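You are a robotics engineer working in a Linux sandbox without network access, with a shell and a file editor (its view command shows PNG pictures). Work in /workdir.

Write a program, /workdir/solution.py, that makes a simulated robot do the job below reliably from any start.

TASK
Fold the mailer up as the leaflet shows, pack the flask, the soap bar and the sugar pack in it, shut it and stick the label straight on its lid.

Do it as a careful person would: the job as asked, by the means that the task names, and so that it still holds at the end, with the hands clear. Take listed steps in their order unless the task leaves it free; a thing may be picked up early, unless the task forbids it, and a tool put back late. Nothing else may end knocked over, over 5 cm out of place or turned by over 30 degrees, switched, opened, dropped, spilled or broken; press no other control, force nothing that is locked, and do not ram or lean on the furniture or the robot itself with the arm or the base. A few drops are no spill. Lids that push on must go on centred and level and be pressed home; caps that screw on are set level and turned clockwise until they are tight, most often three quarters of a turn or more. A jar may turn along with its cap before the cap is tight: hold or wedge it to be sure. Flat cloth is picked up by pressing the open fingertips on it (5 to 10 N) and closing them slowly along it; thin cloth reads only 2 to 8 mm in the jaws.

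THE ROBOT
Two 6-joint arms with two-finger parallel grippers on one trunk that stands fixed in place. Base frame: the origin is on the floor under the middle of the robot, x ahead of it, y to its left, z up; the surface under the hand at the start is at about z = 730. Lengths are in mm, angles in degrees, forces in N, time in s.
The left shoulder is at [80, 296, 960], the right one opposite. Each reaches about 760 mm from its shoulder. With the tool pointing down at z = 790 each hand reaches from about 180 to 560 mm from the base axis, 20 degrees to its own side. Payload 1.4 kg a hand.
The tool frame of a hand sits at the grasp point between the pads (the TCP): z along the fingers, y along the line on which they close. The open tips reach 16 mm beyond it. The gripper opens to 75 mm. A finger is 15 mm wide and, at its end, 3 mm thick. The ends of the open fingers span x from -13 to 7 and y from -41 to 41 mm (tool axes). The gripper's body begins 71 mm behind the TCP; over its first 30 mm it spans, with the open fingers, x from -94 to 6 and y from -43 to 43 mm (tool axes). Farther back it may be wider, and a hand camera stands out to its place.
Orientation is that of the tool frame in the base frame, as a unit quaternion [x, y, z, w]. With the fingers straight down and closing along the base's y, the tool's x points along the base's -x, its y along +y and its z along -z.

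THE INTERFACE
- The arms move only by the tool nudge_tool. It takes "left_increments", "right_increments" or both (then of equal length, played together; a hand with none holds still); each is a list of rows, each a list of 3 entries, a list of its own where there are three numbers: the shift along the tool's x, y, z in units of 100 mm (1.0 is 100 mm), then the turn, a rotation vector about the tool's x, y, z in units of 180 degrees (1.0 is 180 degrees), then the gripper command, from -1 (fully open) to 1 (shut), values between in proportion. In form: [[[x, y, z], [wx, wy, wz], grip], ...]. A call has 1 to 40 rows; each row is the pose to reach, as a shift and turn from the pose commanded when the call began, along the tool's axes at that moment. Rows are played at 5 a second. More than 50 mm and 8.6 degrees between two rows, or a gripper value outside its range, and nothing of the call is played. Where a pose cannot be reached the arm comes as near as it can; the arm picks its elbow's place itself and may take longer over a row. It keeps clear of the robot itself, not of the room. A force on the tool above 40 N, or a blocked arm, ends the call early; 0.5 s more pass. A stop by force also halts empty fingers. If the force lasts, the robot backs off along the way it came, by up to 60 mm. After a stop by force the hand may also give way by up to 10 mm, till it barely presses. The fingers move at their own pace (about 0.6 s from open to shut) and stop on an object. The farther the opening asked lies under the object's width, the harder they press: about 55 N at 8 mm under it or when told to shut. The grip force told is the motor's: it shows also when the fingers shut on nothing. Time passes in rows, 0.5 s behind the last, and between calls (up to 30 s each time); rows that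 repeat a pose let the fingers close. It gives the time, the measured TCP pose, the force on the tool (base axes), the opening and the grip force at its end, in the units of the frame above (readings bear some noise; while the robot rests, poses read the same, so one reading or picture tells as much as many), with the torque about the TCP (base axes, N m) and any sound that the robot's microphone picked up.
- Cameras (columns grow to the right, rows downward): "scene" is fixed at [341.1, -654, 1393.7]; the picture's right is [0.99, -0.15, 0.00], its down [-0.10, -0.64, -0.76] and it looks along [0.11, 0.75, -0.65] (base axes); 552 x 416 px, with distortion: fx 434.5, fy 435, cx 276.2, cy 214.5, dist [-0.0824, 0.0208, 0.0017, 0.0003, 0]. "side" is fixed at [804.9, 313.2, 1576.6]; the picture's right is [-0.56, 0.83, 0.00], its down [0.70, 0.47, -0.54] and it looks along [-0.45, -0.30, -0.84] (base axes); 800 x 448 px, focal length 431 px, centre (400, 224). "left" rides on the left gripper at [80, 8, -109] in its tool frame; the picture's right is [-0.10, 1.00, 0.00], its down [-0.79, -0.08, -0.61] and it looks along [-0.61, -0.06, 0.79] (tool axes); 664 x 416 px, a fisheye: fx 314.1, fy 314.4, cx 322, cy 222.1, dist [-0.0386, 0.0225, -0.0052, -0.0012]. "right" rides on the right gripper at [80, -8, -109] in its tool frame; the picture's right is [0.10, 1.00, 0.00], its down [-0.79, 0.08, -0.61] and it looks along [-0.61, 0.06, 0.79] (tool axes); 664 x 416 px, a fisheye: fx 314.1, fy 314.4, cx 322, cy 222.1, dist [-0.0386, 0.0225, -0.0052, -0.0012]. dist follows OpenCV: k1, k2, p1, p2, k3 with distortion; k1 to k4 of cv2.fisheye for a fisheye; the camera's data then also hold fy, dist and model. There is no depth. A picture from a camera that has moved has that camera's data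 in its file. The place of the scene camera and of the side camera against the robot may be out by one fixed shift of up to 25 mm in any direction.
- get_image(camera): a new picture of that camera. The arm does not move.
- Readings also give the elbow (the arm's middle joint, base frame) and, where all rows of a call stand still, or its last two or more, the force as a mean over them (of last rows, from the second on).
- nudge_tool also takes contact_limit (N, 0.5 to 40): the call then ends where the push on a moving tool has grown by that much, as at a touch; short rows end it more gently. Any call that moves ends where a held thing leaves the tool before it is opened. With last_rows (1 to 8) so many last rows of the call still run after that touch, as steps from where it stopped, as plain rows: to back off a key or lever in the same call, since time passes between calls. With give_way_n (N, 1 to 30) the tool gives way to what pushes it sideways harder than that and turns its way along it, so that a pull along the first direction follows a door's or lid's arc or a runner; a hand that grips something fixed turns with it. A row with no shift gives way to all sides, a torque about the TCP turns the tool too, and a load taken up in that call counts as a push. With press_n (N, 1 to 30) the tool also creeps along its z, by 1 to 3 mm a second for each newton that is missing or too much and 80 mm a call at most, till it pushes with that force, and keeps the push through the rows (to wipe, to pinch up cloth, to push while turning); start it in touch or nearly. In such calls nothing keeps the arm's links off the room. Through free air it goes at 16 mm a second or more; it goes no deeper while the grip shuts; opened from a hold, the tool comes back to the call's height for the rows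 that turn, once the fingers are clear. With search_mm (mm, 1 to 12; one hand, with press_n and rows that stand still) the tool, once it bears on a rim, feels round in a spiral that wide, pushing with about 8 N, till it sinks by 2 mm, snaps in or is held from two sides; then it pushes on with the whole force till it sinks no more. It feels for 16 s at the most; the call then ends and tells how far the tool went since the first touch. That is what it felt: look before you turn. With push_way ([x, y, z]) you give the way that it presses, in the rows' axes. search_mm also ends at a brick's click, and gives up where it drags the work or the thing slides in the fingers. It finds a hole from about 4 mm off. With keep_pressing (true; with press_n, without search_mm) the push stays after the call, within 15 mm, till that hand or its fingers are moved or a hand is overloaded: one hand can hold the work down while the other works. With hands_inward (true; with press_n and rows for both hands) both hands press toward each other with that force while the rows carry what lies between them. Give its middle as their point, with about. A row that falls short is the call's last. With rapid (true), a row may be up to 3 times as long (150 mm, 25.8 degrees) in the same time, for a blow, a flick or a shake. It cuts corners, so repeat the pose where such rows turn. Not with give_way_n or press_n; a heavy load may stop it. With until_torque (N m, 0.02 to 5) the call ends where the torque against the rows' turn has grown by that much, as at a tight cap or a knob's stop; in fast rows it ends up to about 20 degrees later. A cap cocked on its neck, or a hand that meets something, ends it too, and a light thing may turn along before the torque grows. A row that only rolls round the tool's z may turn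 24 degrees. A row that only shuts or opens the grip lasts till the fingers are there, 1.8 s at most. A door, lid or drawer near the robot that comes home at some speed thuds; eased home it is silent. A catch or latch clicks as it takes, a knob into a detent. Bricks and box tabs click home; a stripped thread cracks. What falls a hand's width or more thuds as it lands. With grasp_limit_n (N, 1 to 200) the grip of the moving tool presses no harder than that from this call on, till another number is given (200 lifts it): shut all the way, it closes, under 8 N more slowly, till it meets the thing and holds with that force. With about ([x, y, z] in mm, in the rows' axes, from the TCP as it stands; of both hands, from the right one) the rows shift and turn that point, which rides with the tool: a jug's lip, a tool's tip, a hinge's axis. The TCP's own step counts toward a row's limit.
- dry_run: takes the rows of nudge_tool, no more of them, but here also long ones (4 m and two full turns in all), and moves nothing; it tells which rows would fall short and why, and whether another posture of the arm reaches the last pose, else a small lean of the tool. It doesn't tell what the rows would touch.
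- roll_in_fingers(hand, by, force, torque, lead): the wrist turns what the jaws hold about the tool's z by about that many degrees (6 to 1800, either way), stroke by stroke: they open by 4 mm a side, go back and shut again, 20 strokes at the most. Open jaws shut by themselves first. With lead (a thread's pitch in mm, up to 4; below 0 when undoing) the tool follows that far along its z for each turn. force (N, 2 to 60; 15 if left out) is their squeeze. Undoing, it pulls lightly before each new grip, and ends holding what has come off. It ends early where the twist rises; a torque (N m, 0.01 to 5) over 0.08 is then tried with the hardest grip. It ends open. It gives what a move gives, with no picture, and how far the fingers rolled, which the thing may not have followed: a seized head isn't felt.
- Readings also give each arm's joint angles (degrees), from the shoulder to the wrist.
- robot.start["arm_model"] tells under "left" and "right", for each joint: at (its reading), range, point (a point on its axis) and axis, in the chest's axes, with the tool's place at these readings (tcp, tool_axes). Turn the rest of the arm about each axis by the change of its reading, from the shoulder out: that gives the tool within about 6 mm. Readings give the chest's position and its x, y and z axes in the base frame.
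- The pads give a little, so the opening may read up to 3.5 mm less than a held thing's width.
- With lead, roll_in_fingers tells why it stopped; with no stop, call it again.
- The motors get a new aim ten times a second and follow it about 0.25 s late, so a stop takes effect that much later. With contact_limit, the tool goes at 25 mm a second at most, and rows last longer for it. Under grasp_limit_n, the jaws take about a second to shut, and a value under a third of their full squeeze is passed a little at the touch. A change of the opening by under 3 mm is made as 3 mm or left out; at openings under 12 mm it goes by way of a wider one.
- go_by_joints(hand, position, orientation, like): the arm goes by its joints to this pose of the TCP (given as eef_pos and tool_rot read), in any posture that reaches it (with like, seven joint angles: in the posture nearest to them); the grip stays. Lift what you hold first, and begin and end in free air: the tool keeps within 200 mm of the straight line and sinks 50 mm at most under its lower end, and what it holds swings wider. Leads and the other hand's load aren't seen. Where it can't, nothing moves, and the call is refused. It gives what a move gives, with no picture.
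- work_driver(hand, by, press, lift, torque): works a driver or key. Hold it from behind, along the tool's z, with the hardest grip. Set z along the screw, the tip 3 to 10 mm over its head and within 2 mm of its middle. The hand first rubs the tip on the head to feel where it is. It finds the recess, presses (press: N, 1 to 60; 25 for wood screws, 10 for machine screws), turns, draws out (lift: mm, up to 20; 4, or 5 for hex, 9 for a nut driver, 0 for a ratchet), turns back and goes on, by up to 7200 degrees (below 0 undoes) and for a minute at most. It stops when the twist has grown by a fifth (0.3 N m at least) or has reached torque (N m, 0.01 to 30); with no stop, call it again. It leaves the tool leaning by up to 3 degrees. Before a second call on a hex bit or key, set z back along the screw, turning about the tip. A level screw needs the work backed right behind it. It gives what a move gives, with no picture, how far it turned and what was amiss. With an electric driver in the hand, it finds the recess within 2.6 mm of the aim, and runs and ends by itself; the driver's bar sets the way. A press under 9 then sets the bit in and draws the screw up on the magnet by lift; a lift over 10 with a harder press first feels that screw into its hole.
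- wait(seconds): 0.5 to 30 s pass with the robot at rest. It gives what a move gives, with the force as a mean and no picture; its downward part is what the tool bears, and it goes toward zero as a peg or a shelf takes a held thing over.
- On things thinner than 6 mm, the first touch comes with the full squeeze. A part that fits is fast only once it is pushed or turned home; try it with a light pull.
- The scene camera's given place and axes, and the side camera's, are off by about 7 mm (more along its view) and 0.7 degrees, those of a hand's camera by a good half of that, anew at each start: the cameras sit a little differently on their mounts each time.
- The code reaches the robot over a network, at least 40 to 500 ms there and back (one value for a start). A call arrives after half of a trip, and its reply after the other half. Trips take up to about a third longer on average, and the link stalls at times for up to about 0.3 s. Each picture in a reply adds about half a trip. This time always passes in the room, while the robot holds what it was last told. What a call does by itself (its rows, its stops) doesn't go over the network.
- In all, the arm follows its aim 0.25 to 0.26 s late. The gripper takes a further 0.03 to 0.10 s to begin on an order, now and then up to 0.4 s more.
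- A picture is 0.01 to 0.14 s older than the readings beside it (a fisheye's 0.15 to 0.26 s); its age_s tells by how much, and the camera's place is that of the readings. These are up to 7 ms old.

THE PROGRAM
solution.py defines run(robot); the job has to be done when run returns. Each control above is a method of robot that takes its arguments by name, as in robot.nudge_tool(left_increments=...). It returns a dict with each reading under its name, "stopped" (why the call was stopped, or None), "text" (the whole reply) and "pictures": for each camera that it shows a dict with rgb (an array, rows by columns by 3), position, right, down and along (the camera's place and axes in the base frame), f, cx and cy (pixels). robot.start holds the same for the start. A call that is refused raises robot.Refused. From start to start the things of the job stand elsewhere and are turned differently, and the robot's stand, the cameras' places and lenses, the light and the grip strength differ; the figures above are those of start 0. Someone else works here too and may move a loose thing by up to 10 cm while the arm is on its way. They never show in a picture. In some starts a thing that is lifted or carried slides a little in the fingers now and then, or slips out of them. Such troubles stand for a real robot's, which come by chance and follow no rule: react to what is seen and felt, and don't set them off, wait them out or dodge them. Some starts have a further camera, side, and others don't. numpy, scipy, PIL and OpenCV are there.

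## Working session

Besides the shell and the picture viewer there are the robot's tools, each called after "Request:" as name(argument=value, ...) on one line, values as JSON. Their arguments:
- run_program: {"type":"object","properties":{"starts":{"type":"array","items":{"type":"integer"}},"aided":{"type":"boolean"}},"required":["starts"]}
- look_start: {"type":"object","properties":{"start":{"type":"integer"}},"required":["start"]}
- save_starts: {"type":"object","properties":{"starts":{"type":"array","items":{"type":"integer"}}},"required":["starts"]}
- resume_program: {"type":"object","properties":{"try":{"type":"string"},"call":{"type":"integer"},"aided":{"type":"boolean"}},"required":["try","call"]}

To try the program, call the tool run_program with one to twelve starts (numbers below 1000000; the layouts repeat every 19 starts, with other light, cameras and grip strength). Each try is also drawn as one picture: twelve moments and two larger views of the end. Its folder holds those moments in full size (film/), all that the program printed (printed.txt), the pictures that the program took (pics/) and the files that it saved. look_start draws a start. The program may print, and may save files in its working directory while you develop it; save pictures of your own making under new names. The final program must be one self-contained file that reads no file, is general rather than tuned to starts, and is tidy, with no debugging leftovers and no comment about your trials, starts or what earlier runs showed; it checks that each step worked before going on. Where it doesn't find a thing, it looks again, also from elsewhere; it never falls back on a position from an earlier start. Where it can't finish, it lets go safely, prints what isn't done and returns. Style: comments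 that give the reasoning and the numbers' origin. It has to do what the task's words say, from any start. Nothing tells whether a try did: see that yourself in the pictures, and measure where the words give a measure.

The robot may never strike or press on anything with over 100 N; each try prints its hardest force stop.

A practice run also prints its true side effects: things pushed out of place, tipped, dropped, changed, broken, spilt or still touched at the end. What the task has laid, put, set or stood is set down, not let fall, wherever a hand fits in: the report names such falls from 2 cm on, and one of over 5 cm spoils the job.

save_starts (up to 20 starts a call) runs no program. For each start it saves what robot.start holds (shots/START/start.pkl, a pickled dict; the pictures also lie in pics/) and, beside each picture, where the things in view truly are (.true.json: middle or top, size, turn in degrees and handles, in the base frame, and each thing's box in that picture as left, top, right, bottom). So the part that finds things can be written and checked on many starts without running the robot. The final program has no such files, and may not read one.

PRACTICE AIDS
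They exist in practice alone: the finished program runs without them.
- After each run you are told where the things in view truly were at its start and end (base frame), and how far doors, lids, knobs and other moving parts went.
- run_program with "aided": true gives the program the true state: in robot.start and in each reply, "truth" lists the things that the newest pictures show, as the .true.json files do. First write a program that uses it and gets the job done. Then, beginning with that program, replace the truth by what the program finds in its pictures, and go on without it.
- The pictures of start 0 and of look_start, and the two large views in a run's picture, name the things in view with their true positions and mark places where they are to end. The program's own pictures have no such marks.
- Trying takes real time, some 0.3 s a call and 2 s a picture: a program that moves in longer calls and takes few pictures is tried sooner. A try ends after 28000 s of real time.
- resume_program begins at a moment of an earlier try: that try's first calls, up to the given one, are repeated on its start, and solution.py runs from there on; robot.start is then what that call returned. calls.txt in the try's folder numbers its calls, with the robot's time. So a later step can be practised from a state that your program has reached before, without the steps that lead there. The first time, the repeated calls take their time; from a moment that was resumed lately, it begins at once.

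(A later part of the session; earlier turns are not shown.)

```bash
cd /workdir; cat src/dev.py exp/common.py tools/build.py tools/mock.py tools/feas.py exp/l1.py exp/l2.py
```

```text
import pickle, json, time, base64, zlib, traceback
np.set_printoptions(precision=2, suppress=True, linewidth=200)
class Dev:
    """development wrapper: logs all calls"""
    def __init__(s, robot):
        s.r = robot; s.start = robot.start; s.Refused = robot.Refused; s.n = N0; s.txt = open('log.txt', 'w'); s.bot = None; s.strict = False; s.verbose = False
        s.log = [('start', {}, robot.start, {})]; s.truth = {}; s.note(robot.start)
    def note(s, r):
        s.fresh = []
        for t in r.get('truth') or []:
            s.truth[t['name']] = t; s.fresh.append(t['name'])
        for n in list(s.fresh):
            w = 'mailer ' + n.split()[-2] + ' wall' if n.endswith(' ear') else None
            if w and w not in s.fresh and np.hypot(*s.truth[n]['axis'][:2]) < 0.5:
                a = s.truth[n]['axis']; y = np.radians(s.truth['mailer']['yaw']); out = np.array([-np.sin(y), np.cos(y)]) * (1 if 'back' in n else -1)
                s.truth[w] = dict(now=float(np.degrees(np.arctan2(abs(a[2]), np.sign(a[2]) * out @ a[:2])))); s.fresh.append(w)
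    def say(s, *a):
        print(f'[{s.n}]', *a, file=s.txt); s.txt.flush()
    def angles(s):
        m = s.truth.get('mailer', {})
        return f"M{m.get('centre')} {m.get('yaw')} t{m.get('tilt')} " + ' '.join(f"{''.join(w[0] for w in n.split()[1:])}={s.truth[n]['now']:.1f}" for n in sorted(s.fresh) if abs(s.truth[n].get('now', 0)) > 0.25)
    def __getattr__(s, name):
        f = getattr(s.r, name)
        def call(**kw):
            r = f(**kw); s.n += 1; s.note(r)
            ex = {}
            if s.bot: ex = {h: dict(told=a.told.copy(), goal=a.goal.copy(), q=a.q.copy(), way=a.way.copy()) for h, a in s.bot.arms.items()}; ex['x'] = s.bot.tracker.x.copy()
            s.log.append((name, kw, r, ex))
            odd = [l for l in r['text'].split('\n') if l and not l.startswith(('time', 'left_', 'right_', 'chest', 'taken', 'stops so far')) and 'joints allow' not in l]
            if odd or r['stopped']: s.say('ODD', [o[:70] for o in odd])
            if s.strict and name != 'dry_run' and ('out of reach' in r['text'] or r['stopped'] and 'contact_limit' not in kw): raise RuntimeError('stop')
            return r
        return call
    def state(s):
        b = s.bot
        def plain(o):
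            if type(o).__module__ == Bot.__module__ and not isinstance(o, (Dev, Picture)):
                return ('OBJ', type(o).__name__, {k: plain(v) for k, v in o.__dict__.items() if k not in ('robot', 'reply', 'bot') and not (isinstance(o, Tracker) and k == 'arms')})
            if isinstance(o, dict): return {k: plain(v) for k, v in o.items()}
            if isinstance(o, (Picture, Dev)): return None
            return o
        return pickle.dumps((s.n, plain(b)))
    def mark(s, name):
        open(f'mark_{name}.pkl', 'wb').write(s.state()); s.say('MARK', name)
    def restore(s):
        def build(o):
            if isinstance(o, tuple) and len(o) == 3 and isinstance(o[0], str) and o[0] == 'OBJ':
                x = object.__new__(globals()[o[1]]); x.__dict__.update({k: build(v) for k, v in o[2].items()}); return x
            if isinstance(o, dict): return {k: build(v) for k, v in o.items()}
            return o
        b = build(pickle.loads(zlib.decompress(base64.b64decode(STATE)))[1]); b.tracker.arms = b.arms; b.robot = s; s.bot = b; b.reply = s.start
        return b
    def save(s):
        pickle.dump(s.log, open('log.pkl', 'wb'))

def run(robot):
    d = Dev(robot)
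    try:
        experiment(d)
    except Exception:
        t = [l[:150] for l in traceback.format_exc().split("\n") if l.strip(" ~^")]; d.say("\n".join(t[3:5] + t[-3:]))
    finally:
        d.save()
        if d.bot: d.mark('end')

TRUE = {'mailer front wall': 'front', 'mailer back wall': 'back', 'mailer lid': 'lid', 'mailer tuck flap': 'tuck'}
for _s in HANDS: TRUE.update({f'mailer {_s} {a}': f'{_s} {c}' for a, c in (('inner wall', 'inner'), ('outer wall', 'outer'), ('wall top', 'top'), ('front ear', 'front ear'), ('back ear', 'back ear'), ('lid wing', 'wing'))})
MOCK = globals().get('MOCK', False)
def now(d): return {TRUE[k]: v['now'] for k, v in d.truth.items() if k in TRUE}
def where(b, h, point=TIP): return apply(inv(b.tracker.M) @ b.arms[h].true_pose(), point).round(1)
def tips(b, h): w = b.arms[h].width / 2; return f"{where(b, h, [0, -w, 16])}{where(b, h, [0, w, 16])} f{b.arms[h].squeeze}"
def aided_look(b, *names, moved=0, changed=None):
    d = b.robot; tr = b.tracker; ps = []; tr.loosen(moved, changed or {})
    for name in names:
        ps.append(b.picture(name)); d.log[-1][3].update(P=tr.P.copy(), x0=tr.x.copy(), changed=changed, true=now(d), fresh=list(d.fresh), names=names)
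    if not MOCK and d.helped:
        for k, v in now(d).items(): tr.expect(tr.block['mailer'][6 + CREASES.index(k)], v, 0.3)
    tr.search(ps); n = [tr.observe(p) for p in ps]
    wrong = {k: (round(tr.angles[k]), round(v)) for k, v in now(d).items() if abs(tr.angles[k] - v) > 4}
    if changed or d.verbose or not all(n): d.say('look', names, n, [getattr(p, 'fit', [0, 0])[1] for p in ps], tr.x[tr.block['mailer'][[0, 1, 5]]].round(1), {k: round(v) for k, v in (changed or {}).items()}, f'WRONG{wrong}' if wrong and not MOCK else '', d.angles())
    return sum(n)
def aid(helped=True):
    Dev.helped = helped
    Bot.look = aided_look
    choose, go = Folder.choose, Bot.go
    def chosen(b, options, rating, what):
        o = choose(b, options, rating, what); what == 'a view' or b.robot.say(what, o, round(rating(*o), 2)); return o
    def went(b, h, *a, **k):
        go(b, h, *a, **k); d = b.robot
        if d.verbose: d.say(h[0], tips(b, h), d.angles())
    Folder.choose, Bot.go = chosen, went
def upgrade(b):
    """an old saved state in the new classes"""
    b.__class__ = Packer; b.things = getattr(b, 'things', {}); b.clicks = getattr(b, 'clicks', 0)
    for a in b.arms.values(): a.straight = a.chain(STRAIGHT); a.load = np.zeros((0, 3)); a.push = a.push if np.shape(getattr(a, 'push', 0)) == (6,) else np.zeros(6); a.adrift = getattr(a, 'adrift', True)
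    if not getattr(b, 'gains', None): b.gains = {k: np.float32(v) for k, v in GAINS12.items()}
    return b
def here(b, h): return b.arms[h].true_pose(b.arms[h].goal, 0)
GAINS12 = {'scene': [1.218, 1.158, 1.083], 'left': [0.995, 0.976, 0.893], 'right': [0.964, 0.947, 0.88]}
def true_things(b):
    d = b.robot; off = b.tracker.M[:3, 3] * [1, 1, 0] - [*d.truth['mailer']['centre'][:2], 0] if not MOCK else np.array([13, 3, 0])
    for k in ITEMS:
        t = d.truth[k]; b.things[k] = Block(pose(np.array([*t['centre'][:2], TABLE]) + off, rot('z', t['yaw'])), ITEMS[k])
import sys,glob,pickle,base64,zlib
from where import folder
parts=open('/workdir/src/ORDER').read().split()
s=''.join(open(f'/workdir/src/{n}.py').read() for n in parts)
s+='\nN0 = 0\nSTATE = None\n'
if len(sys.argv)>2:
    f=folder(sys.argv[2])+f'/mark_{sys.argv[3]}.pkl'; raw=open(f,'rb').read()
    n=pickle.loads(raw)[0]; print('resume',f.split('/')[-2],'call',n)
    s+=f'N0 = {n}\nSTATE = {base64.b64encode(zlib.compress(raw))!r}\n'
s+=open('/workdir/src/dev.py').read()+open('/workdir/exp/common.py').read()+open(f'/workdir/exp/{sys.argv[1]}.py').read()
compile(s,'solution.py','exec'); open('/workdir/solution.py','w').write(s)
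"""kinematic dry run of solution.py: prints reach failures and clearance violations"""
import os,sys,pickle,glob,time,json,numpy as np
os.makedirs('/tmp/mock',exist_ok=True); os.chdir('/tmp/mock')
g={'__name__':'sol','MOCK':True}; exec(compile(open('/workdir/solution.py').read(),'solution.py','exec'),g)
n=sys.argv[1] if len(sys.argv)>1 else 12
st=pickle.load(open(f'/workdir/shots/{n}/start.pkl','rb'))
st['truth']=[t for f in glob.glob(f'/workdir/shots/{n}/pics/*.true.json') for t in json.load(open(f))['things']]
class R:
    start=st; Refused=Exception
    def reply(s):
        r={k:v for k,v in st.items() if k not in('pictures','arm_model','truth')}; r['text']=''
        for h,a in s.d.bot.arms.items():
            r[h+'_joint angles']=np.insert(a.goal,2,0); r[h+'_grip_width']=a.opening
        return r
    def nudge_tool(s,**k): return s.reply()
    def wait(s,**k): return s.reply()
    def go_by_joints(s,**k): return s.reply()
    def get_image(s,camera): return dict(text='',stopped=None,pictures={camera:st['pictures'][camera]})
g['Tracker'].observe=lambda s,p,*a,**k:(setattr(p,'fit',(999,999,0,np.zeros(6))),999)[1]
g['Tracker'].search=lambda s,p:None
g['find']=lambda p,looks,T,reach:(0.9,T)
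follow=g['Bot'].follow
def line():
    import inspect
    return [f'{f.function}:{f.lineno}' for f in inspect.stack() if f.filename=='solution.py' and f.function not in('go','went','creep')][:2]
def checked(s,hand,joints,openings,**k):
    a=s.arms[hand]; lag=a.lag.copy(); follow(s,hand,joints,openings,**k); o=s.posture(g['other'](hand)); worst={}
    for i in list(range(0,len(joints),2))+[-1]:
        read=g['balls'](a,joints[i]+a.push,openings[i]); true=g['placed'](a,joints[i],openings[i])[1]; x=true[2*len(g['ROUGH_FINGER']):]
        v={'arms':g['distance'](true,o[1])-15,'guard':g['distance'](read,o[0])-35,'plat':np.min(np.maximum(read[:,0]-168,read[:,2]-900)-read[:,3]),'table':np.min(x[:,2]-x[:,3])-738+9*bool(len(a.load)),'joint':a.leeway(joints[i])}
        for kk,x in v.items(): worst[kk]=min(worst.get(kk,1e9),x)
    bad={kk:round(x) for kk,x in worst.items() if x<-0.5}
    if bad: d.say('BAD',hand,line(),bad)
g['Bot'].follow=checked
r=R(); d=g['Dev'](r); r.d=d; t=time.time()
try: g['experiment'](d); msg=f"mock ok, calls {d.n-g['N0']}, {time.time()-t:.0f} s"
except Exception:
    import traceback; msg='\n'.join([l[:170] for l in traceback.format_exc().split('\n') if '~' not in l and '^' not in l][-8:])
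d.txt.flush(); print(*[l[:170] for l in open('log.txt').read().split('\n') if l and 'look' not in l and 'MARK' not in l and '] l [' not in l and '] r [' not in l],msg,sep='\n')
"""best rating of each choice, by site"""
import sys; sys.path.insert(0,'/workdir/tools')
from lib import *
from multiprocessing import Pool
st=pickle.load(open('/workdir/shots/12/start.pkl','rb'))
class R:
    start=st
    def say(s,*a): pass
class F(Packer):
    def to(s,h,T,opening=None,push=None,point=TIP):
        a=s.arms[h]; a.goal=a.q=a.solve(T,0); a.told=a.goal+(0 if push is None else a.give(a.goal,push,point))
        if opening is not None: a.opening=np.ravel(opening)[-1]; a.width=max(a.opening,3)
    def travel(s,h,T,opening=None,**k): s.to(h,T,opening)
    def go(s,h,*path,opening=None,push=None,point=TIP,**k): s.to(h,path[-1],opening,push,point)
    def creep(s,h,T,back): s.to(h,T)
    def dwell(s): pass
    def picture(s,*a): pass
    def locate(s,*a): pass
    def look(s,*n,moved=0,changed=None): s.tracker.loosen(0,changed or {})
    def choose(s,options,rating,what):
        sc=[]
        for o in options:
            sc.append(rating(*o))
            if sc[-1]>0.6: break
        o=options[int(np.argmax(sc))]; s.out.append((what,max(sc),o)); return o
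def one(site):
    b=F(R()); b.out=[]; b.site=pose([site[0],site[1],TABLE],rot('z',site[2])); b.tracker.put(b.site); res=[]
    for h in HANDS: b.park(h)
    def stage(f):
        b.out=[]
        try: f()
        except Failure as e: b.out.append((str(e)[:20],-9,0))
        w=min(b.out,key=lambda o:o[1]); res.append(f'{w[1]:4.1f} '+(''.join(x[0] for x in w[0].split()[1:]) if w[1]<0.3 else '').ljust(4))
    def ang(**k): b.tracker.loosen(0,{n.replace('_',' '):v for n,v in k.items()})
    def flat():
        for s in HANDS: b.prise(s+' back ear',178); ang(**{s+'_back_ear':78}); b.prise(s+' back ear',178); b.prise(s+' inner',90); ang(**{s+'_inner':33})
    def front(): b.prise('front',150); ang(front=70); b.prise('front',150); ang(front=80); res.append(f't{b.out[-1][2][-1]}')
    def sides():
        for s in HANDS: b.hold_front(other(s)); b.fold_front_ear(s); b.crease_side(s); b.let_go(other(s))
    def pack():
        ang(front=90,back=90)
        for k in ITEMS: b.things[k]=Block(pose([420,300,TABLE]),ITEMS[k]); b.pack(k)
    for f in (flat,front,sides,b.fold_body,pack,b.fold_flaps,lambda:b.shut('left')): stage(f)
    return f'{site}'.ljust(18)+' '.join(res)
if __name__=='__main__':
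    print('flat, front, sides, body, pack, flaps, shut')
    with Pool(2) as p: print(*p.map(one,eval(sys.argv[1])),sep='\n')
def lab(d): t = d.truth['label']; return {k: v for k, v in t.items() if k not in ('name', 'box')}
def experiment(d):
    aid(); b = upgrade(d.restore()); b.look('scene'); t = d.truth['label']; h = 'right'
    L = pose(np.add(t['centre'], [13, 3, 0]), rot('z', t['yaw'])); b.things['feeder'] = Block(L @ pose([0, 59, -75]), FEEDER_SIZE)
    s, L = find(b.peer(h, L[:3, 3], 160), LOOKS['label'], L, 30); d.say(s, L[:3, 3], np.degrees(np.arctan2(L[1, 0], L[0, 0])), lab(d))
    b.park(h); b.travel('left', pose([560, -170, 815], upright(120, 68)), 75); d.mark('seen')
    def shot(): b.picture('left'); b.picture('right'); d.say(lab(d), b.arms[h].width, b.arms[h].squeeze, apply(inv(L) @ b.arms[h].true_pose(), TIP))
    def place(way, lean): return L @ pose([0, -12, 0], rot('x', lean) @ upright(-90 + 90 * way)) @ pose(-TIP)
    o = b.choose([(1, 50), (-1, 50)], lambda *o: b.rate(h, [(place(*o), 20)], b.posture('left'), but=['feeder']), 'label')
    T = place(*o); back = -40 * L[:3, 1]
    b.travel(h, pose(back + 5 * UP) @ T, 20); b.creep(h, T, back); shot()
    b.go(h, T, opening=[0], speed=5, grasp_limit_n=200, hold=4); shot()
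    for k in (10, 20, 40):
        b.go(h, pose(k * unit(UP - L[:3, 1])) @ T, speed=4); shot()
    b.go(h, pose(60 * UP) @ b.here(h)); shot()
def lab(d):
    t = d.truth['label']; m = d.truth['mailer']
    return f"{apply(inv(pose([*m['centre'][:2], TABLE], rot('z', m['yaw']))), t['centre']).round()} yaw {t['yaw'] - m['yaw']} tilt {t['tilt']} z {t['foot_top_z']} {'label' in d.fresh}"
def experiment(d):
    aid(); b = upgrade(d.restore()); b.look('scene'); h = 'right'
    b.travel('left', b.at([-125, 60, 105], upright(180, 45)), 75); b.look('left', moved=2)
    def shot(): b.picture('left'); b.picture('right'); d.say(lab(d), tips(b, h))
    def place(Y, Z, lean, opening=0): return b.at([12, Y, 64 + Z], rot('x', lean) @ upright(0), [0, opening / 2, 16])
    b.go(h, b.here(h), opening=0, hold=4)
    b.travel(h, place(-4, 70, 45)); b.look(h, moved=2); b.creep(h, place(-4, 22, 45), 30 * UP); shot(); d.mark('over')
    b.go(h, place(-9, 12, 45), place(-11, 3, 45), speed=4); shot(); d.mark('laid')
    b.go(h, place(-11, 3, 45, 16), opening=[16], speed=4, hold=4); shot()
    b.go(h, place(-30, 3, 45, 16), speed=4); shot()
    b.go(h, place(-45, 30, 45, 16), speed=4); shot()
```

```bash
cd /workdir; cat tools/lib.py tools/itemset.py tools/pics.py tools/lg.py tools/where.py; ls -t exp | head -20; ls; grep -l "'cal'" exp/*.py
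```

```text
import pickle,sys,json,glob,os
import numpy as np
from where import folder,every
np.set_printoptions(precision=2,suppress=True,linewidth=170)
def _load(*names):
    for n in names: exec(compile(open(f'/workdir/src/{n}.py').read(),f'/workdir/src/{n}.py','exec'),globals())
_load(*open('/workdir/src/ORDER').read().split())
def log(run):
    return pickle.load(open(folder(run)+'/log.pkl','rb'))
def save(im,name='a'): cv2.imwrite(f'/workdir/v/{name}.png',np.ascontiguousarray(im[...,::-1] if im.ndim==3 else im))
def sheet(ims,n):
    h=max(i.shape[0] for i in ims); w=max(i.shape[1] for i in ims)
    ims=[np.pad(i,((0,h-i.shape[0]),(0,w-i.shape[1]),(0,0))) for i in ims]
    ims+=[ims[0]*0]*(-len(ims)%n)
    return np.vstack([np.hstack(ims[i:i+n]) for i in range(0,len(ims),n)])
def bot_from(run,mark):
    def build(o):
        if isinstance(o,tuple) and len(o)==3 and isinstance(o[0],str) and o[0]=='OBJ':
            x=object.__new__(globals()[o[1]]); x.__dict__.update({k:build(v) for k,v in o[2].items()}); return x
        if isinstance(o,dict): return {k:build(v) for k,v in o.items()}
        return o
    b=build(pickle.load(open(folder(run)+f'/mark_{mark}.pkl','rb'))[1]); b.tracker.arms=b.arms; return b
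def set_state(b,ex):
    b.tracker.x=ex['x'].copy()
    for h in HANDS:
        a=b.arms[h]; a.q=ex[h]['q']; a.way=ex[h]['way']; a.errors=ex['x'][b.tracker.block[h]]
def up(b):
    b.__class__=globals().get('Packer',Folder); b.things=getattr(b,'things',{})
    for a in b.arms.values(): a.straight=a.chain(STRAIGHT); a.load=np.zeros((0,3)); a.push=getattr(a,'push',np.zeros(6))
    return b
def why(b,hand,T,opening=0,beside=None,card=None,tip=None):
    a=b.arms[hand]; q=a.solve(T,0); read,true=b.posture(hand,T,opening,tip); free=true[2*len(ROUGH_FINGER):]
    v=dict(joint=a.leeway(q),plat=np.min(np.maximum(read[:,0]-168,read[:,2]-900)-read[:,3]),table=np.min(free[:,2]-free[:,3])-738)
    if beside is not None: v.update(guard=distance(read,beside[0])-35,arms=distance(true,beside[1])-15)
    if card is not None: v['card']=np.min(card.query(free[:,:3])[0]-free[:,3]-4)
    for n,t in b.things.items(): v[n[:5]]=np.min(t.distance(true[:,:3])-true[:,3]-8)
    return f"{hand[0]} q{q.round().astype(int)} "+' '.join(f'{k}={x:.0f}' for k,x in v.items() if x<30)
def nearest(b,hand,T,opening,angles=None,n=3):
    """which panels are nearest to which part of the hand (tool coords)"""
    true=b.posture(hand,T,opening)[1]; out=[]
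    for name in PANELS:
        pts=card_points(b.tracker.M,{**b.tracker.angles,**(angles or {})},[name]); dd=cKDTree(pts).query(true[:,:3])[0]-true[:,3]-1.5; k=dd.argmin()
        out.append((dd[k],name,apply(inv(T),true[k,:3]).round().astype(int).tolist()))
    return ' '.join(f'{nm}:{d:.0f}{p}' for d,nm,p in sorted(out)[:n])
def states(run):
    """(call, true angles, extras, reply) after each call"""
    L=log(run); n0=int(open(folder(run)+'/solution.py').read().split('\nN0 = ')[-1].split('\n')[0]); st={}; out={}
    names={'mailer front wall': 'front', 'mailer back wall': 'back', 'mailer lid': 'lid', 'mailer tuck flap': 'tuck'}
    for s in HANDS: names.update({f'mailer {s} {a}': f'{s} {c}' for a, c in (('inner wall', 'inner'), ('outer wall', 'outer'), ('wall top', 'top'), ('front ear', 'front ear'), ('back ear', 'back ear'), ('lid wing', 'wing'))})
    for i,(nm,kw,r,ex) in enumerate(L):
        for t in r.get('truth') or []:
            if t['name'] in names: st[names[t['name']]]=t['now']
        out[n0+i]=(dict(st),ex,r,nm,kw)
    return out
def force(b,hand,told,q,point=TIP):
    a=b.arms[hand]; T,p,ax=a.chain(q); J=np.cross(ax,apply(T,point)-p)/1000; tau=np.radians(told-q)*STIFFNESS; w=1/(np.radians(a.lag.mean(0))*STIFFNESS)
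    return np.linalg.lstsq(J*w[:,None],tau*w,rcond=None)[0]
def stiffness(b,hand,q,point=TIP):
    a=b.arms[hand]; T,p,ax=a.chain(q); J=np.cross(ax,apply(T,point)-p)/1000; return J.T@np.diag(1/STIFFNESS)@J*1000
def truths(run):
    L=log(run); T={}; out=[]
    for l in L:
        for t in l[2].get('truth') or []: T[t['name']]=t
        out.append(dict(T))
    return out
_G={}
def gains_of(run):
    n=folder(run).split('start')[-1]
    if n not in _G:
        st=pickle.load(open(f'/workdir/shots/{n}/start.pkl','rb')); _G[n]={}
        m=[t for t in json.load(open(glob.glob(f'/workdir/shots/{n}/pics/*scene.true.json')[0]))['things'] if t['name']=='mailer'][0]
        for c in ('scene','left','right'): _G[n][c]=white_balance(Picture(c,st['pictures'][c]),card_points(pose([*m['centre'][:2],TABLE],rot('z',m['yaw'])),{}))
    return _G[n]
def looks(run,need='P'):
    """(call, bot set to that moment, picture, extras, truth) for each picture of a run"""
    L=log(run); b=up(bot_from(run,'end')); b.gains=getattr(b,'gains',None) or gains_of(run); TT=truths(run); w={}
    n0=int(open(folder(run)+'/solution.py').read().split('\nN0 = ')[-1].split('\n')[0])
    for i,(nm,kw,r,ex) in enumerate(L):
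        for h in HANDS: w[h]=r.get(h+'_grip_width',w.get(h))
        if nm=='get_image' and need in ex:
            set_state(b,ex)
            for h in HANDS: b.arms[h].width=w[h]
            if 'P' in ex: b.tracker.P=ex['P'].copy(); b.tracker.x=ex['x0'].copy()
            yield n0+i,b,b.picture(kw['camera'],r['pictures'][kw['camera']]),ex,TT[i]
def overlay(p,tr,mask=True):
    im=np.clip(p.colour,0,255).astype(np.uint8).copy()
    if mask:
        im[is_card(cv2.blur(p.colour,(3,3)))]|=np.uint8([128,0,0]); im[p.covered>0]|=np.uint8([0,0,128])
    poses=panel_poses(tr.M,tr.angles)
    for n in PANELS: cv2.polylines(im,[np.int32(p.project(apply(poses[n],RIMS[n]))[0]*8)],True,(0,255,0),1,cv2.LINE_AA,3)
    return np.ascontiguousarray(im[::-1,::-1]) if p.name in HANDS else im
def small(im,k=0.62): return cv2.resize(im,None,fx=k,fy=k,interpolation=cv2.INTER_AREA)
def layout(n):
    T={}
    for f in glob.glob(f'/workdir/shots/{n}/pics/*.true.json'):
        for t in json.load(open(f))['things']: T[t['name']]=t
    return T
def tpose(t): return pose([*t['centre'][:2],TABLE],rot('z',t['yaw']))
import sys; sys.path.insert(0,'/workdir/tools')
from lib import *
"""cases: (tag, picture, name, true top pose in the tracker's gauge)"""
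def cases(runs,names):
    for run in runs:
        L=[(n,p,T,b.tracker.M) for n,b,p,ex,T in looks(run,'x')]
        n,p,T,M=L[-1]; G=M@inv(tpose(T['mailer']))
        for n,p,T,M in L:
            if n<30 or p.name=='scene': continue
            for k in names:
                if k not in T or T[k]['centre'][2] not in (740,805): continue
                P=G@tpose(T[k])@pose([0,0,75 if k=='label' else 20]); g=plane(P,np.linspace(-40,40,9),np.linspace(-22,22,5)); c,ok=p.sample(g,p.covered)
                d=p.T[:3,3]-P[:3,3]
                if ok.all() and c.mean()<0.1: yield f'{run}/{n}',p,k,P,np.linalg.norm(d),np.degrees(np.arccos(unit(d)[2]))
if __name__=='__main__':
    res={}
    for tag,p,k,P,dist,slant in cases(sys.argv[1].split(','),sys.argv[2].split(',') if len(sys.argv)>2 else ITEMS):
        if dist>420 or slant>62: continue
        s,F=find(p,LOOKS[k],P@pose([13,-20,0],rot('z',37)),120); E=inv(P)@F; a=np.degrees(np.arctan2(E[1,0],E[0,0])); a=wrap(a) if k in('flask','label') else wrap(2*a)/2
        res.setdefault(k,[]).append((tag,dist,slant,s,np.hypot(*E[:2,3]),a))
    for k,v in res.items():
        A=np.array([x[1:] for x in v]); ok=(A[:,3]<9)&(abs(A[:,4])<8)
        print(k,len(v),'score min/med',A[ok,2].min().round(2),np.median(A[ok,2]).round(2),'err',np.sqrt((A[ok,3:]**2).mean(0)).round(1),'BAD',*[f'{x[0]} d{x[1]:.0f} s{x[2]:.0f} {x[3]:.2f} e{x[4]:.0f} a{x[5]:.0f};' for x,o in zip(v,ok) if not o][:9])
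import sys; sys.path.insert(0,'/workdir/tools')
from lib import *
"""pics.py RUN CAM [ncol] [scale] [sel] [crop]: sheet of a run's pictures"""
run=sys.argv[1]; cams=sys.argv[2].split(','); n=int(sys.argv[3]) if len(sys.argv)>3 else 3; sc=float(sys.argv[4]) if len(sys.argv)>4 else 0.6
L=log(run); n0=int(open(folder(run)+'/solution.py').read().split('\nN0 = ')[-1].split('\n')[0])
ims=[]
for i,(name,kw,r,ex) in enumerate(L):
    if name=='get_image' and kw['camera'] in cams:
        im=np.ascontiguousarray(r['pictures'][kw['camera']]['rgb'])
        if kw['camera'] in HANDS: im=np.ascontiguousarray(im[::-1,::-1])
        if len(sys.argv)>6:
            x0,y0,x1,y1=eval(sys.argv[6]); im=im[y0:y1,x0:x1]
        im=cv2.resize(im,None,fx=sc,fy=sc,interpolation=cv2.INTER_AREA if sc<1 else cv2.INTER_CUBIC)
        cv2.putText(im,f'{len(ims)}:{n0+i}',(3,14),0,0.5,(255,255,0),1); ims.append(im)
if len(sys.argv)>5 and sys.argv[5]!=':':
    s=sys.argv[5]; ims=eval(f'ims[{s}]') if ':' in s else [ims[int(k)] for k in s.split(',')]
save(sheet(ims,n)); print(len(ims))
"""compact view of a run's log: only what changed from line to line"""
import sys,re,glob
from where import folder
f=folder(sys.argv[1])+'/log.txt'; last={}; m0=None; lo=int(sys.argv[2]) if len(sys.argv)>2 else 0; hi=int(sys.argv[3]) if len(sys.argv)>3 else 9999
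for l in open(f):
    l=l.rstrip(); n=re.match(r'\[(\d+)\]',l)
    m=re.search(r' M\[(.*?)\] (\S+) t(\S+)(.*)',l)
    if m:
        M='M'+','.join(str(round(float(x))) for x in m[1].split(','))+f' {float(m[2]):.0f}'+(f' t{m[3]}' if m[3]!='0' else ''); out=[M] if M!=m0 else []; m0=M
        for k,v in re.findall(r'(\w+)=(\S+)',m[4]):
            if abs(float(v)-last.get(k,0))>=1.5: out.append(f'{k}={float(v):.0f}'); last[k]=float(v)
        l=l[:m.start()]+' '+' '.join(out)
    l=re.sub(r'\[([-\d. ]+)\]',lambda x:'['+' '.join(f'{float(v):.0f}' for v in x[1].split())+']',l); l=re.sub(r'(\[[-\d ]+\])\1',r'\1',l).replace('np.float64','')
    if not n or lo<=int(n[1])<=hi: print(l[:200])
import glob
def folder(run):
    a=str(run).split(':'); return sorted(glob.glob(f'/workdir/runs/{int(a[0]):03d}_start{a[1] if len(a)>1 else "*"}'))[0]
def every(run): return [f"{run}:{f.split('start')[-1]}" for f in sorted(glob.glob(f'/workdir/runs/{int(run):03d}_start*'),key=lambda f:int(f.split('start')[-1]))]
l2.py
l1.py
p3.py
p2.py
p1.py
fold_v8.py
common.py
h3.py
h4.py
h2.py
h5.py
h1.py
c1.py
f7.py
f8.py
f6.py
f5.py
f4.py
f3.py
f2.py
exp
old
pics
runs
shots
solution.py
src
start0
tools
v
exp/c1.py
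exp/e2.py
```

```bash
cd /workdir; cat exp/c1.py; cat > /tmp/a.py <<'E'
import sys; sys.path.insert(0,'/workdir/tools')
from lib import *
ims=[]
for n in range(19):
    T=layout(n); im=np.full((240,420,3),255,np.uint8)
    def px(p): return np.int32(np.c_[(640-p[:,1])/3,(820-p[:,0])/3])
    M=tpose(T['mailer'])
    for k in PANELS: cv2.fillPoly(im,[px(apply(M,RIMS[k]))],(190,160,110))
    def rect(P,sx,sy,c): cv2.fillPoly(im,[px(apply(P,np.array([[-1,-1,0],[1,-1,0],[1,1,0],[-1,1,0]])*[sx/2,sy/2,0]))],c)
    for k,c in zip(ITEMS,((0,160,0),(255,100,150),(255,140,0))):
        if k in T: rect(tpose(T[k]),*ITEMS[k][:2],c)
    L=tpose(T['label']); rect(L@pose([0,59,0]),120,118,(60,60,60)); rect(L,85,46,(200,200,255))
    S=pose([360,0,TABLE],rot('z',-90))
    for k in PANELS: cv2.polylines(im,[px(apply(S,RIMS[k]))],True,(255,0,0))
    for s in (1,-1): cv2.circle(im,px(np.array([[60,300*s]]))[0].tolist(),520//3,(150,150,150))
    cv2.putText(im,str(n),(5,20),0,0.6,(0,0,0),2); cv2.rectangle(im,(0,0),(419,239),(0,0,0)); ims.append(im)
    print(n,[(k,v['centre'],v['size'],v.get('yaw')) for k,v in T.items() if not k.startswith('mailer') and k not in ITEMS and k not in('label','label feeder')], T['label']['yaw'])
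save(sheet(ims,4))
E
python3 /tmp/a.py
```

```text
def experiment(d):
    b = d.bot = Folder(d); obs = Tracker.observe
    def told(tr, name, p, *a):
        n = obs(tr, name, p, *a); f = getattr(p, 'fit', [0, 0, 0, np.zeros(6)]); d.say('obs', name, n, f[1], round(f[2]), f[3].round(1)); return n
    Tracker.observe = told
    b.find_mailer(); d.mark('cal'); aid(); d.say(b.tracker.x[b.tracker.block['mailer'][[0, 1, 5]]], d.angles())
    for h, s in zip(HANDS, (1, -1)):
        for x, y, z, pitch in ((290, 330, 945, -12), (430, 300, 950, 5)):
            b.travel(h, pose([x, s * y + b.tracker.M[1, 3] / 2, z], upright(180, pitch))); b.look(h)
        b.park(h)
    b.look('scene')
    for k in ('flask', 'soap bar', 'sugar pack'):
        t = d.truth[k]; b.things[k] = Block(pose([*t['centre'][:2], TABLE], rot('z', t['yaw'])), t['size'])
    for _ in range(5): b.prise('right back ear', 178)
0 [] -98.0
1 [] -118.0
2 [] -117.0
3 [] -121.0
4 [] -101.0
5 [] -102.0
6 [] -102.0
7 [] -110.0
8 [] -125.0
9 [] -91.0
10 [] -100.0
11 [] -111.0
12 [] -88.0
13 [] -106.0
14 [] -107.0
15 [] -65.0
16 [] -118.0
17 [] -110.0
18 [] -64.0
```

View /workdir/v/a.png

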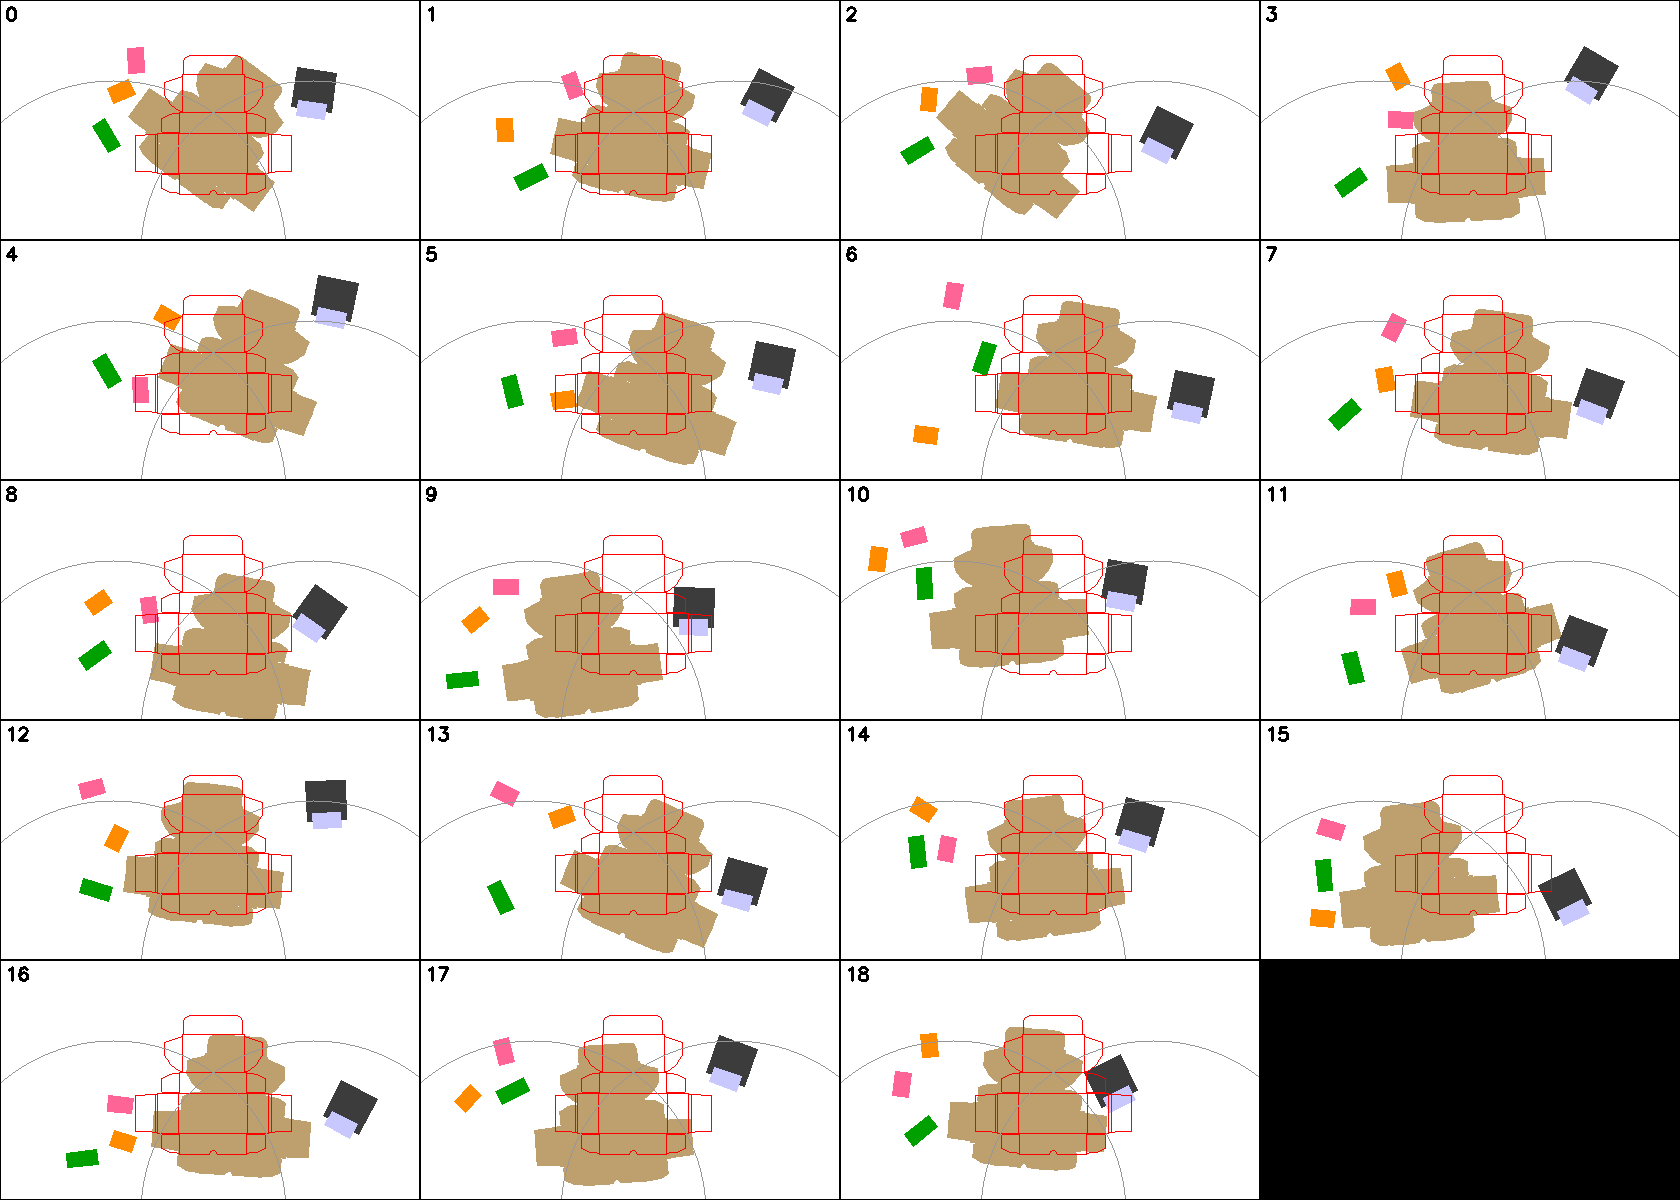

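```bash
cd /workdir; python3 - <<'E'
s=open('tools/feas.py').read()
s=s.replace('''o=options[int(np.argmax(sc))]; s.out.append((what,max(sc),o)); return o
''','''o=options[int(np.argmax(sc))]; s.out.append((what,max(sc),o))
        if max(sc)<LIM:
            rating(*o); hand,keys,beside,cards,but=s.last; res=[]
            for i,(k,c) in enumerate(zip(keys,cards or [None]*len(keys))):
                a=s.arms[hand]; q=a.solve(k[0],0); read,true=s.posture(hand,*k); free=true[2*len(ROUGH_FINGER):]
                j=np.minimum(q-a.range[:,0],a.range[:,1]-q).argmin(); pl=np.maximum(read[:,0]-168,read[:,2]-900)-read[:,3]
                v={f'j{j}={q[j]:.0f}' if q[2]>30 else 'reach':(a.leeway(q)-1.5)*1.5,f'plat{apply(inv(k[0]),true[pl.argmin(),:3]).round().astype(int)}':pl.min(),'table':np.min(free[:,2]-free[:,3])-738}
                if beside is not None: v.update(guard=distance(read,beside[0])-35)
                if c is not None: v['card']=np.min(c.query(free[:,:3])[0]-free[:,3]-4)
                for n,t in s.things.items():
                    if n not in but: v[n[:5]]=np.min(t.distance(true[:,:3])-true[:,3]-8)
                res+=[(x,f'k{i}:{n} {x:.0f}') for n,x in v.items()]
            s.notes.append(f'   {what} {hand[0]} {[x for x in o if np.isscalar(x)]} '+'; '.join(t for x,t in sorted(res)[:2] if x<LIM*15))
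        return o
    def rate(s,hand,keys,beside=None,cards=None,but=()):
        s.last=hand,keys,beside,cards,but; return super().rate(hand,keys,beside,cards,but)
LIM=float(os.environ.get('LIM',-0.1))
''').replace("b.out=[]; b.site","b.out=[]; b.notes=[]; b.site").replace("+' '.join(res)\n","+' '.join(res)+''.join('\\n'+n for n in dict.fromkeys(b.notes))\n")
open('tools/feas.py','w').write(s)
E
time python3 tools/feas.py "[(305,0,-90),(325,150,-90),(360,150,-90),(390,150,-90),(360,120,-90),(360,150,-80),(360,150,-70),(360,0,-90)]"
```

```text
flat, front, sides, body, pack, flaps, shut
(305, 0, -90)      0.8      t30 -2.0 fp    0.0 rfe  -1.7 rs   -1.3 f    -0.4 tf    0.0 l   
   the front panel l ['left', -85, 1, 0, 30] k0:plat[  7 -64 -55] -28; k2:plat[-90 -64 -55] -17
   the left back ear l [51, 86] k2:plat[  89    9 -121] -3; k1:card -2
   the right back ear r [25] k0:plat[  86   -8 -117] -14; k1:card -3
   the left side l [35, 5] k0:plat[  89    9 -121] -25; k1:plat[  89    9 -121] -25
   the right side r [35, 5] k0:plat[  89   -8 -121] -26; k1:plat[  89   -8 -121] -26
   the flask l [1, 33] k2:plat[  89    9 -121] -20
   the soap bar l [1, 33] k2:plat[  89    9 -121] -15
   the sugar pack l [1, 33] k2:plat[  89    9 -121] -15
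   the tuck flap r [35] k1:j3=-88 -6
(325, 150, -90)    0.7      t30 -0.8 fp   -0.5 rs   -1.0 rbe  -2.0 f    -1.3 lw    1.0     
   the front panel r ['right', -85, -1, 0, 30] k0:plat[  7  65 -55] -9
   the right side r [10] k3:j3=90 -8
   the right back ear r [25] k0:plat[  86   -8 -117] -14; k1:card -3
   the left side l [35, 5] k1:plat[  89    9 -121] -5; k0:plat[  89    9 -121] -5
   the right side r [35, 5] k0:plat[  89   -8 -121] -6; k1:plat[  89   -8 -121] -6
   the flask l [1, 33] k0:card -29
   the soap bar l [1, 33] k0:card -29
   the sugar pack l [1, 33] k0:card -29
   the left wing l [170, -18, 1] k0:j3=97 -19; k1:j3=90 -8
(360, 150, -90)    0.7      t45  0.7      -0.6 rs    0.1 rbe  -0.1 f    -2.0 lw    1.0     
   the right side r [25] k3:guard -8
   the flask l [1, 40] k0:card -2
   the soap bar l [1, 40] k0:card -2
   the sugar pack l [1, 40] k0:card -2
   the left wing l [170, -18, 1] k0:j3=105 -31; k1:j3=96 -17
(390, 150, -90)    1.0      t38  0.6      -0.4 rs   -0.4 rbe  -0.0 f    -2.5 lw    0.8     
   the right side r [25] k3:guard -6
   the right back ear r [-10, 86] k0:reach -5; k1:reach -4
   the left wing l [164, -20, -1] k0:j5=-139 -37; k1:j5=-133 -28
(360, 120, -90)    0.7      t45  0.6       0.0 rs    0.1 rbe  -0.1 f    -1.2 lw    1.0     
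   the left wing l [170, -18, 1] k0:j3=96 -18; k1:j3=87 -4
(360, 150, -80)    0.9      t45  0.8       0.2 rs   -1.3 rbe  -1.5 f    -0.1 lw    1.0     
   the right back ear r [-10, 86] k1:reach -20; k0:reach -19
   the left side l [35, 5] k0:plat[  89    9 -121] -2
   the flask l [1, 40] k0:card -23; k1:card -4
   the soap bar l [1, 40] k0:card -23; k1:card -4
   the sugar pack l [1, 40] k0:card -23; k1:card -4
   the left wing l [170, -18, 1] k0:j3=86 -2
(360, 150, -70)    0.8      t45  0.9      -2.6 ls   -4.8 rbe  -1.7 f    -1.6 tf    1.0     
   the left side l [0] k0:plat[  89    9 -121] -39; k1:plat[  89    9 -121] -16
   the right side r [25] k3:guard -9
   the right back ear r [-10, 86] k1:reach -72; k0:reach -70
   the left side l [35, 5] k0:plat[  89    9 -121] -28; k1:plat[  89    9 -121] -9
   the flask l [1, 33] k0:card -25; k1:card -3
   the soap bar l [1, 33] k0:card -25; k1:card -3
   the sugar pack l [1, 33] k0:card -25; k1:card -3
   the tuck flap r [55] k0:reach -24
   the right wing r [164, 200, 1] k0:reach -20
   the front wall r [18] k0:card -6
(360, 0, -90)      0.9      t45  0.6       1.0       0.1 rbe   1.0      -0.0 fw    0.7     
real	0m8.898s
user	0m13.439s
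sys	0m2.554s
```

```bash
cd /workdir; cat > /tmp/a.py <<'E'
import sys; sys.path.insert(0,'/workdir/tools')
from lib import *
ims=[]
for run in ('64:4','64:10','64:15'):
    for n,b,p,ex,T in looks(run,'x'):
        if 40<n<56: 
            im=np.clip(p.colour,0,255).astype(np.uint8); im=small(np.ascontiguousarray(im[::-1,::-1]) if p.name in HANDS else im,0.5); cv2.putText(im,f'{run} {n} {p.name}',(3,14),0,0.5,(255,255,0),1); ims.append(im)
            if p.name=='scene': break
save(sheet(ims,5))
E
python3 /tmp/a.py
```

```text
(no output)
```

View /workdir/v/a.png

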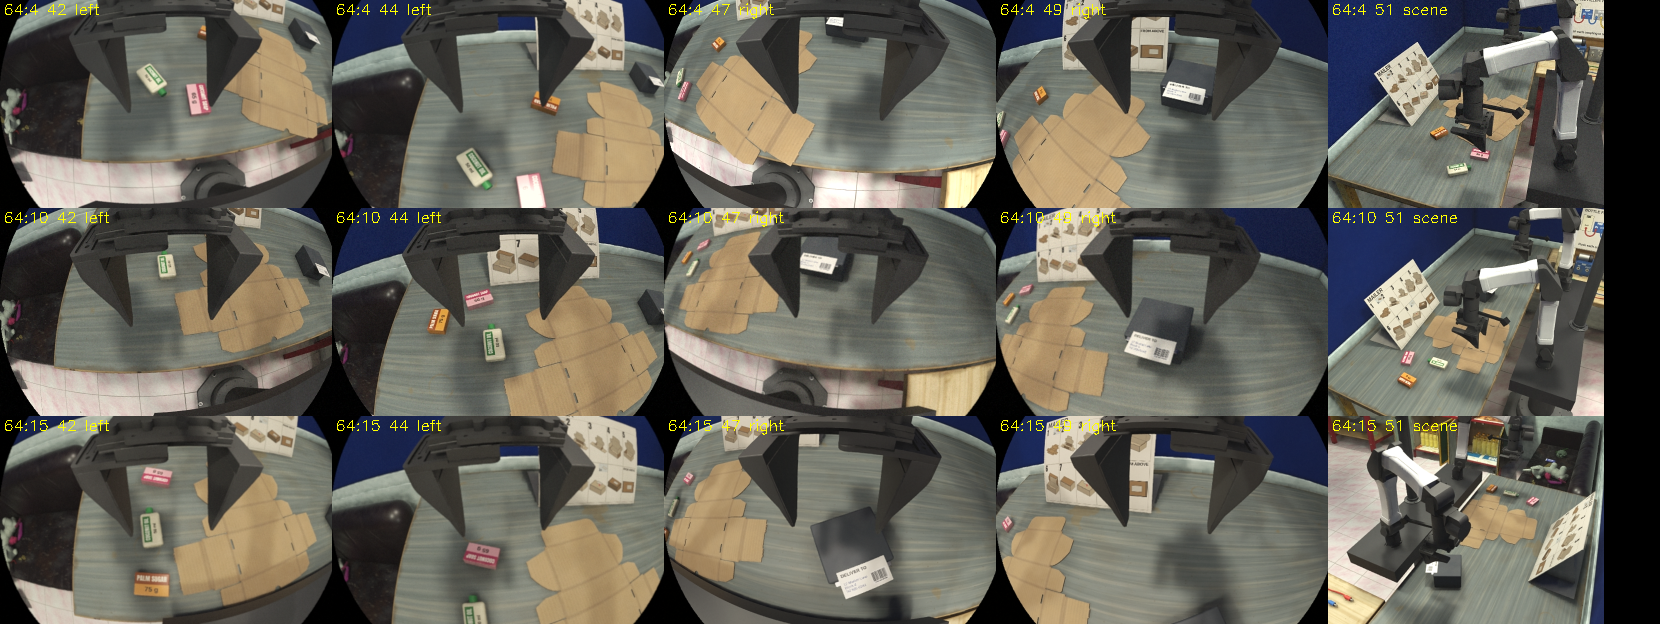

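```bash
cd /workdir; cat > /tmp/a.py <<'E'
import sys,time; sys.path.insert(0,'/workdir/tools')
from lib import *
from multiprocessing import Pool
cv2.setNumThreads(1)
LEAF=(((-240,240,-30,0),WOOD,0),((-210,210,0,30),(200,195,190),0))
def one(run):
    ps=[];out=[]
    for n,b,p,ex,T in looks(run,'x'):
        if 40<n<52: ps.append(p); M=b.tracker.M; TT=T
    G=M@inv(tpose(TT['mailer'])); t=time.time()
    for k in (*ITEMS,'label'):
        P=G@tpose(TT[k]); r=[]
        for p in ps:
            for s in (1,-1):
                sc,F=find(p,LOOKS[k],pose(M[:3,3]+[130,s*330,75 if k=='label' else 20]),280); e=np.hypot(*(F-P)[:2,3]); r.append(f"{sc:.2f}{'*' if e<20 else ' '}")
        out.append(f'{run} {k[:5]} '+' '.join(r))
    r=[]
    for p in ps:
        sc,F=match(p,LEAF,pose(M[:3,3]+[370,0,0],rot('z',-90)),160,4,np.arange(-30,31,2.)); r.append(f'{sc:.2f} {F[:2,3].round()} {np.degrees(np.arctan2(F[1,0],F[0,0])):.0f};')
    return '\n'.join(out)+f'\n  leaf {" ".join(r)} {time.time()-t:.0f}s'
with Pool(2) as p: print(*p.map(one,every(64)),sep='\n')
E
python3 /tmp/a.py
```

```text
64:1 flask 0.86* 0.18  0.15  0.13  0.60* 0.06  0.20  0.08  0.83* 0.09 
64:1 soap  0.21  0.12  0.32  0.06  0.82* 0.07  0.84* 0.09  0.83* 0.11 
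64:1 sugar 0.73* 0.23  0.87* 0.19  0.74* 0.32  0.37  0.24  0.84* 0.26 
64:1 label 0.39  0.77* 0.40  0.37* 0.60  0.31  0.59  0.54* 0.58  0.81*
  leaf 0.05 [ 670. -144.] -114; 0.14 [ 707. -154.] -78; 0.05 [656. 147.] -106; 0.25 [675. 154.] -90; 0.48 [671.  74.] -90; 51s
64:4 flask 0.85* 0.13  0.81* 0.13  0.75* 0.12  0.15  0.14  0.81* 0.15 
64:4 soap  0.70* 0.08  0.37* 0.06  0.82* 0.20  0.29  0.10  0.55* 0.08 
64:4 sugar 0.26  0.16  0.25  0.25  0.84* 0.27  0.86* 0.26  0.87* 0.25 
64:4 label 0.35  0.76* 0.41  0.75* 0.64  0.48  0.67  0.78* 0.44  0.45 
  leaf 0.21 [ 735. -233.] -76; 0.34 [ 745. -231.] -84; 0.04 [600.   7.] -84; 0.17 [ 679. -208.] -110; 0.55 [747. -99.] -86; 52s
64:7 flask 0.83* 0.10  0.25  0.09  0.26  0.07  0.29  0.06  0.11  0.07 
64:7 soap  0.25  0.10  0.87* 0.07  0.80* 0.14  0.80* 0.07  0.07  0.10 
64:7 sugar 0.86* 0.35  0.55* 0.29  0.85* 0.24  0.30  0.24  0.32  0.34 
64:7 label 0.37  0.37  0.32  0.13  0.38  0.71* 0.38  0.48  0.13  0.78*
  leaf 0.03 [ 685. -212.] -68; 0.22 [ 703. -212.] -78; 0.05 [655. 100.] -120; 0.18 [700. 104.] -102; 0.32 [774.  15.] -78; 49s
64:10 flask 0.28* 0.14  0.85* 0.10  0.63* 0.17  0.72* 0.10  0.83* 0.14 
64:10 soap  0.08  0.18  0.81* 0.09  0.54* 0.15  0.66* 0.07  0.87* 0.12 
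64:10 sugar 0.36  0.29  0.72* 0.20  0.68* 0.35  0.77* 0.25  0.87* 0.43 
64:10 label 0.46  0.83* 0.23  0.58* 0.49  0.41  0.62  0.83* 0.44  0.26 
  leaf 0.02 [647.  22.] -106; 0.14 [723. 279.] -60; 0.17 [743. 291.] -98; 0.39 [736. 285.] -94; 0.60 [729. 150.] -88; 51s
64:15 flask 0.83* 0.10  0.56* 0.07  0.62* 0.08  0.22  0.07  0.50* 0.11 
64:15 soap  0.52* 0.07  0.88* 0.06  0.73* 0.06  0.78* 0.08  0.81* 0.10 
64:15 sugar 0.79* 0.34  0.32  0.27  0.23  0.31  0.17  0.39  0.82* 0.32 
64:15 label 0.42  0.26  0.33  0.11  0.53  0.78* 0.51  0.39  0.46  0.70 
  leaf 0.11 [634.   1.] -90; 0.34 [641.   1.] -92; 0.10 [697. 313.] -114; 0.32 [660. 213.] -100; 0.50 [636.  98.] -92; 46s
```

```bash
cd /workdir; cp -r src old/src_ctx10; python3 tools/lg.py 63 | grep -n "click\|ridge\|side" | head -12; cat > /tmp/a.py <<'E'
import sys; sys.path.insert(0,'/workdir/tools')
from lib import *
ims=[]
for run in ('75','78','79'):
    for n,b,p,ex,T in looks(run,'x'):
        if (run=='75' and p.name=='left' and n<588) or (run=='78' and p.name=='right' and n<702) or (run=='79' and p.name=='right' and n>736):
            im=np.clip(p.colour,0,255).astype(np.uint8); im=small(np.ascontiguousarray(im[::-1,::-1]) if p.name in HANDS else im,0.45); cv2.putText(im,f'{run} {n} {p.name}',(3,14),0,0.5,(255,255,0),1); ims.append(im)
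save(sheet(ims,5))
E
python3 /tmp/a.py
```

```text
1:[488] the left ridge (180, 8) 1.0
6:[494] ODD ['heard: click, click']
11:[498] the right ridge (0, 8) 1.0
16:[504] ODD ['heard: click, click']
```

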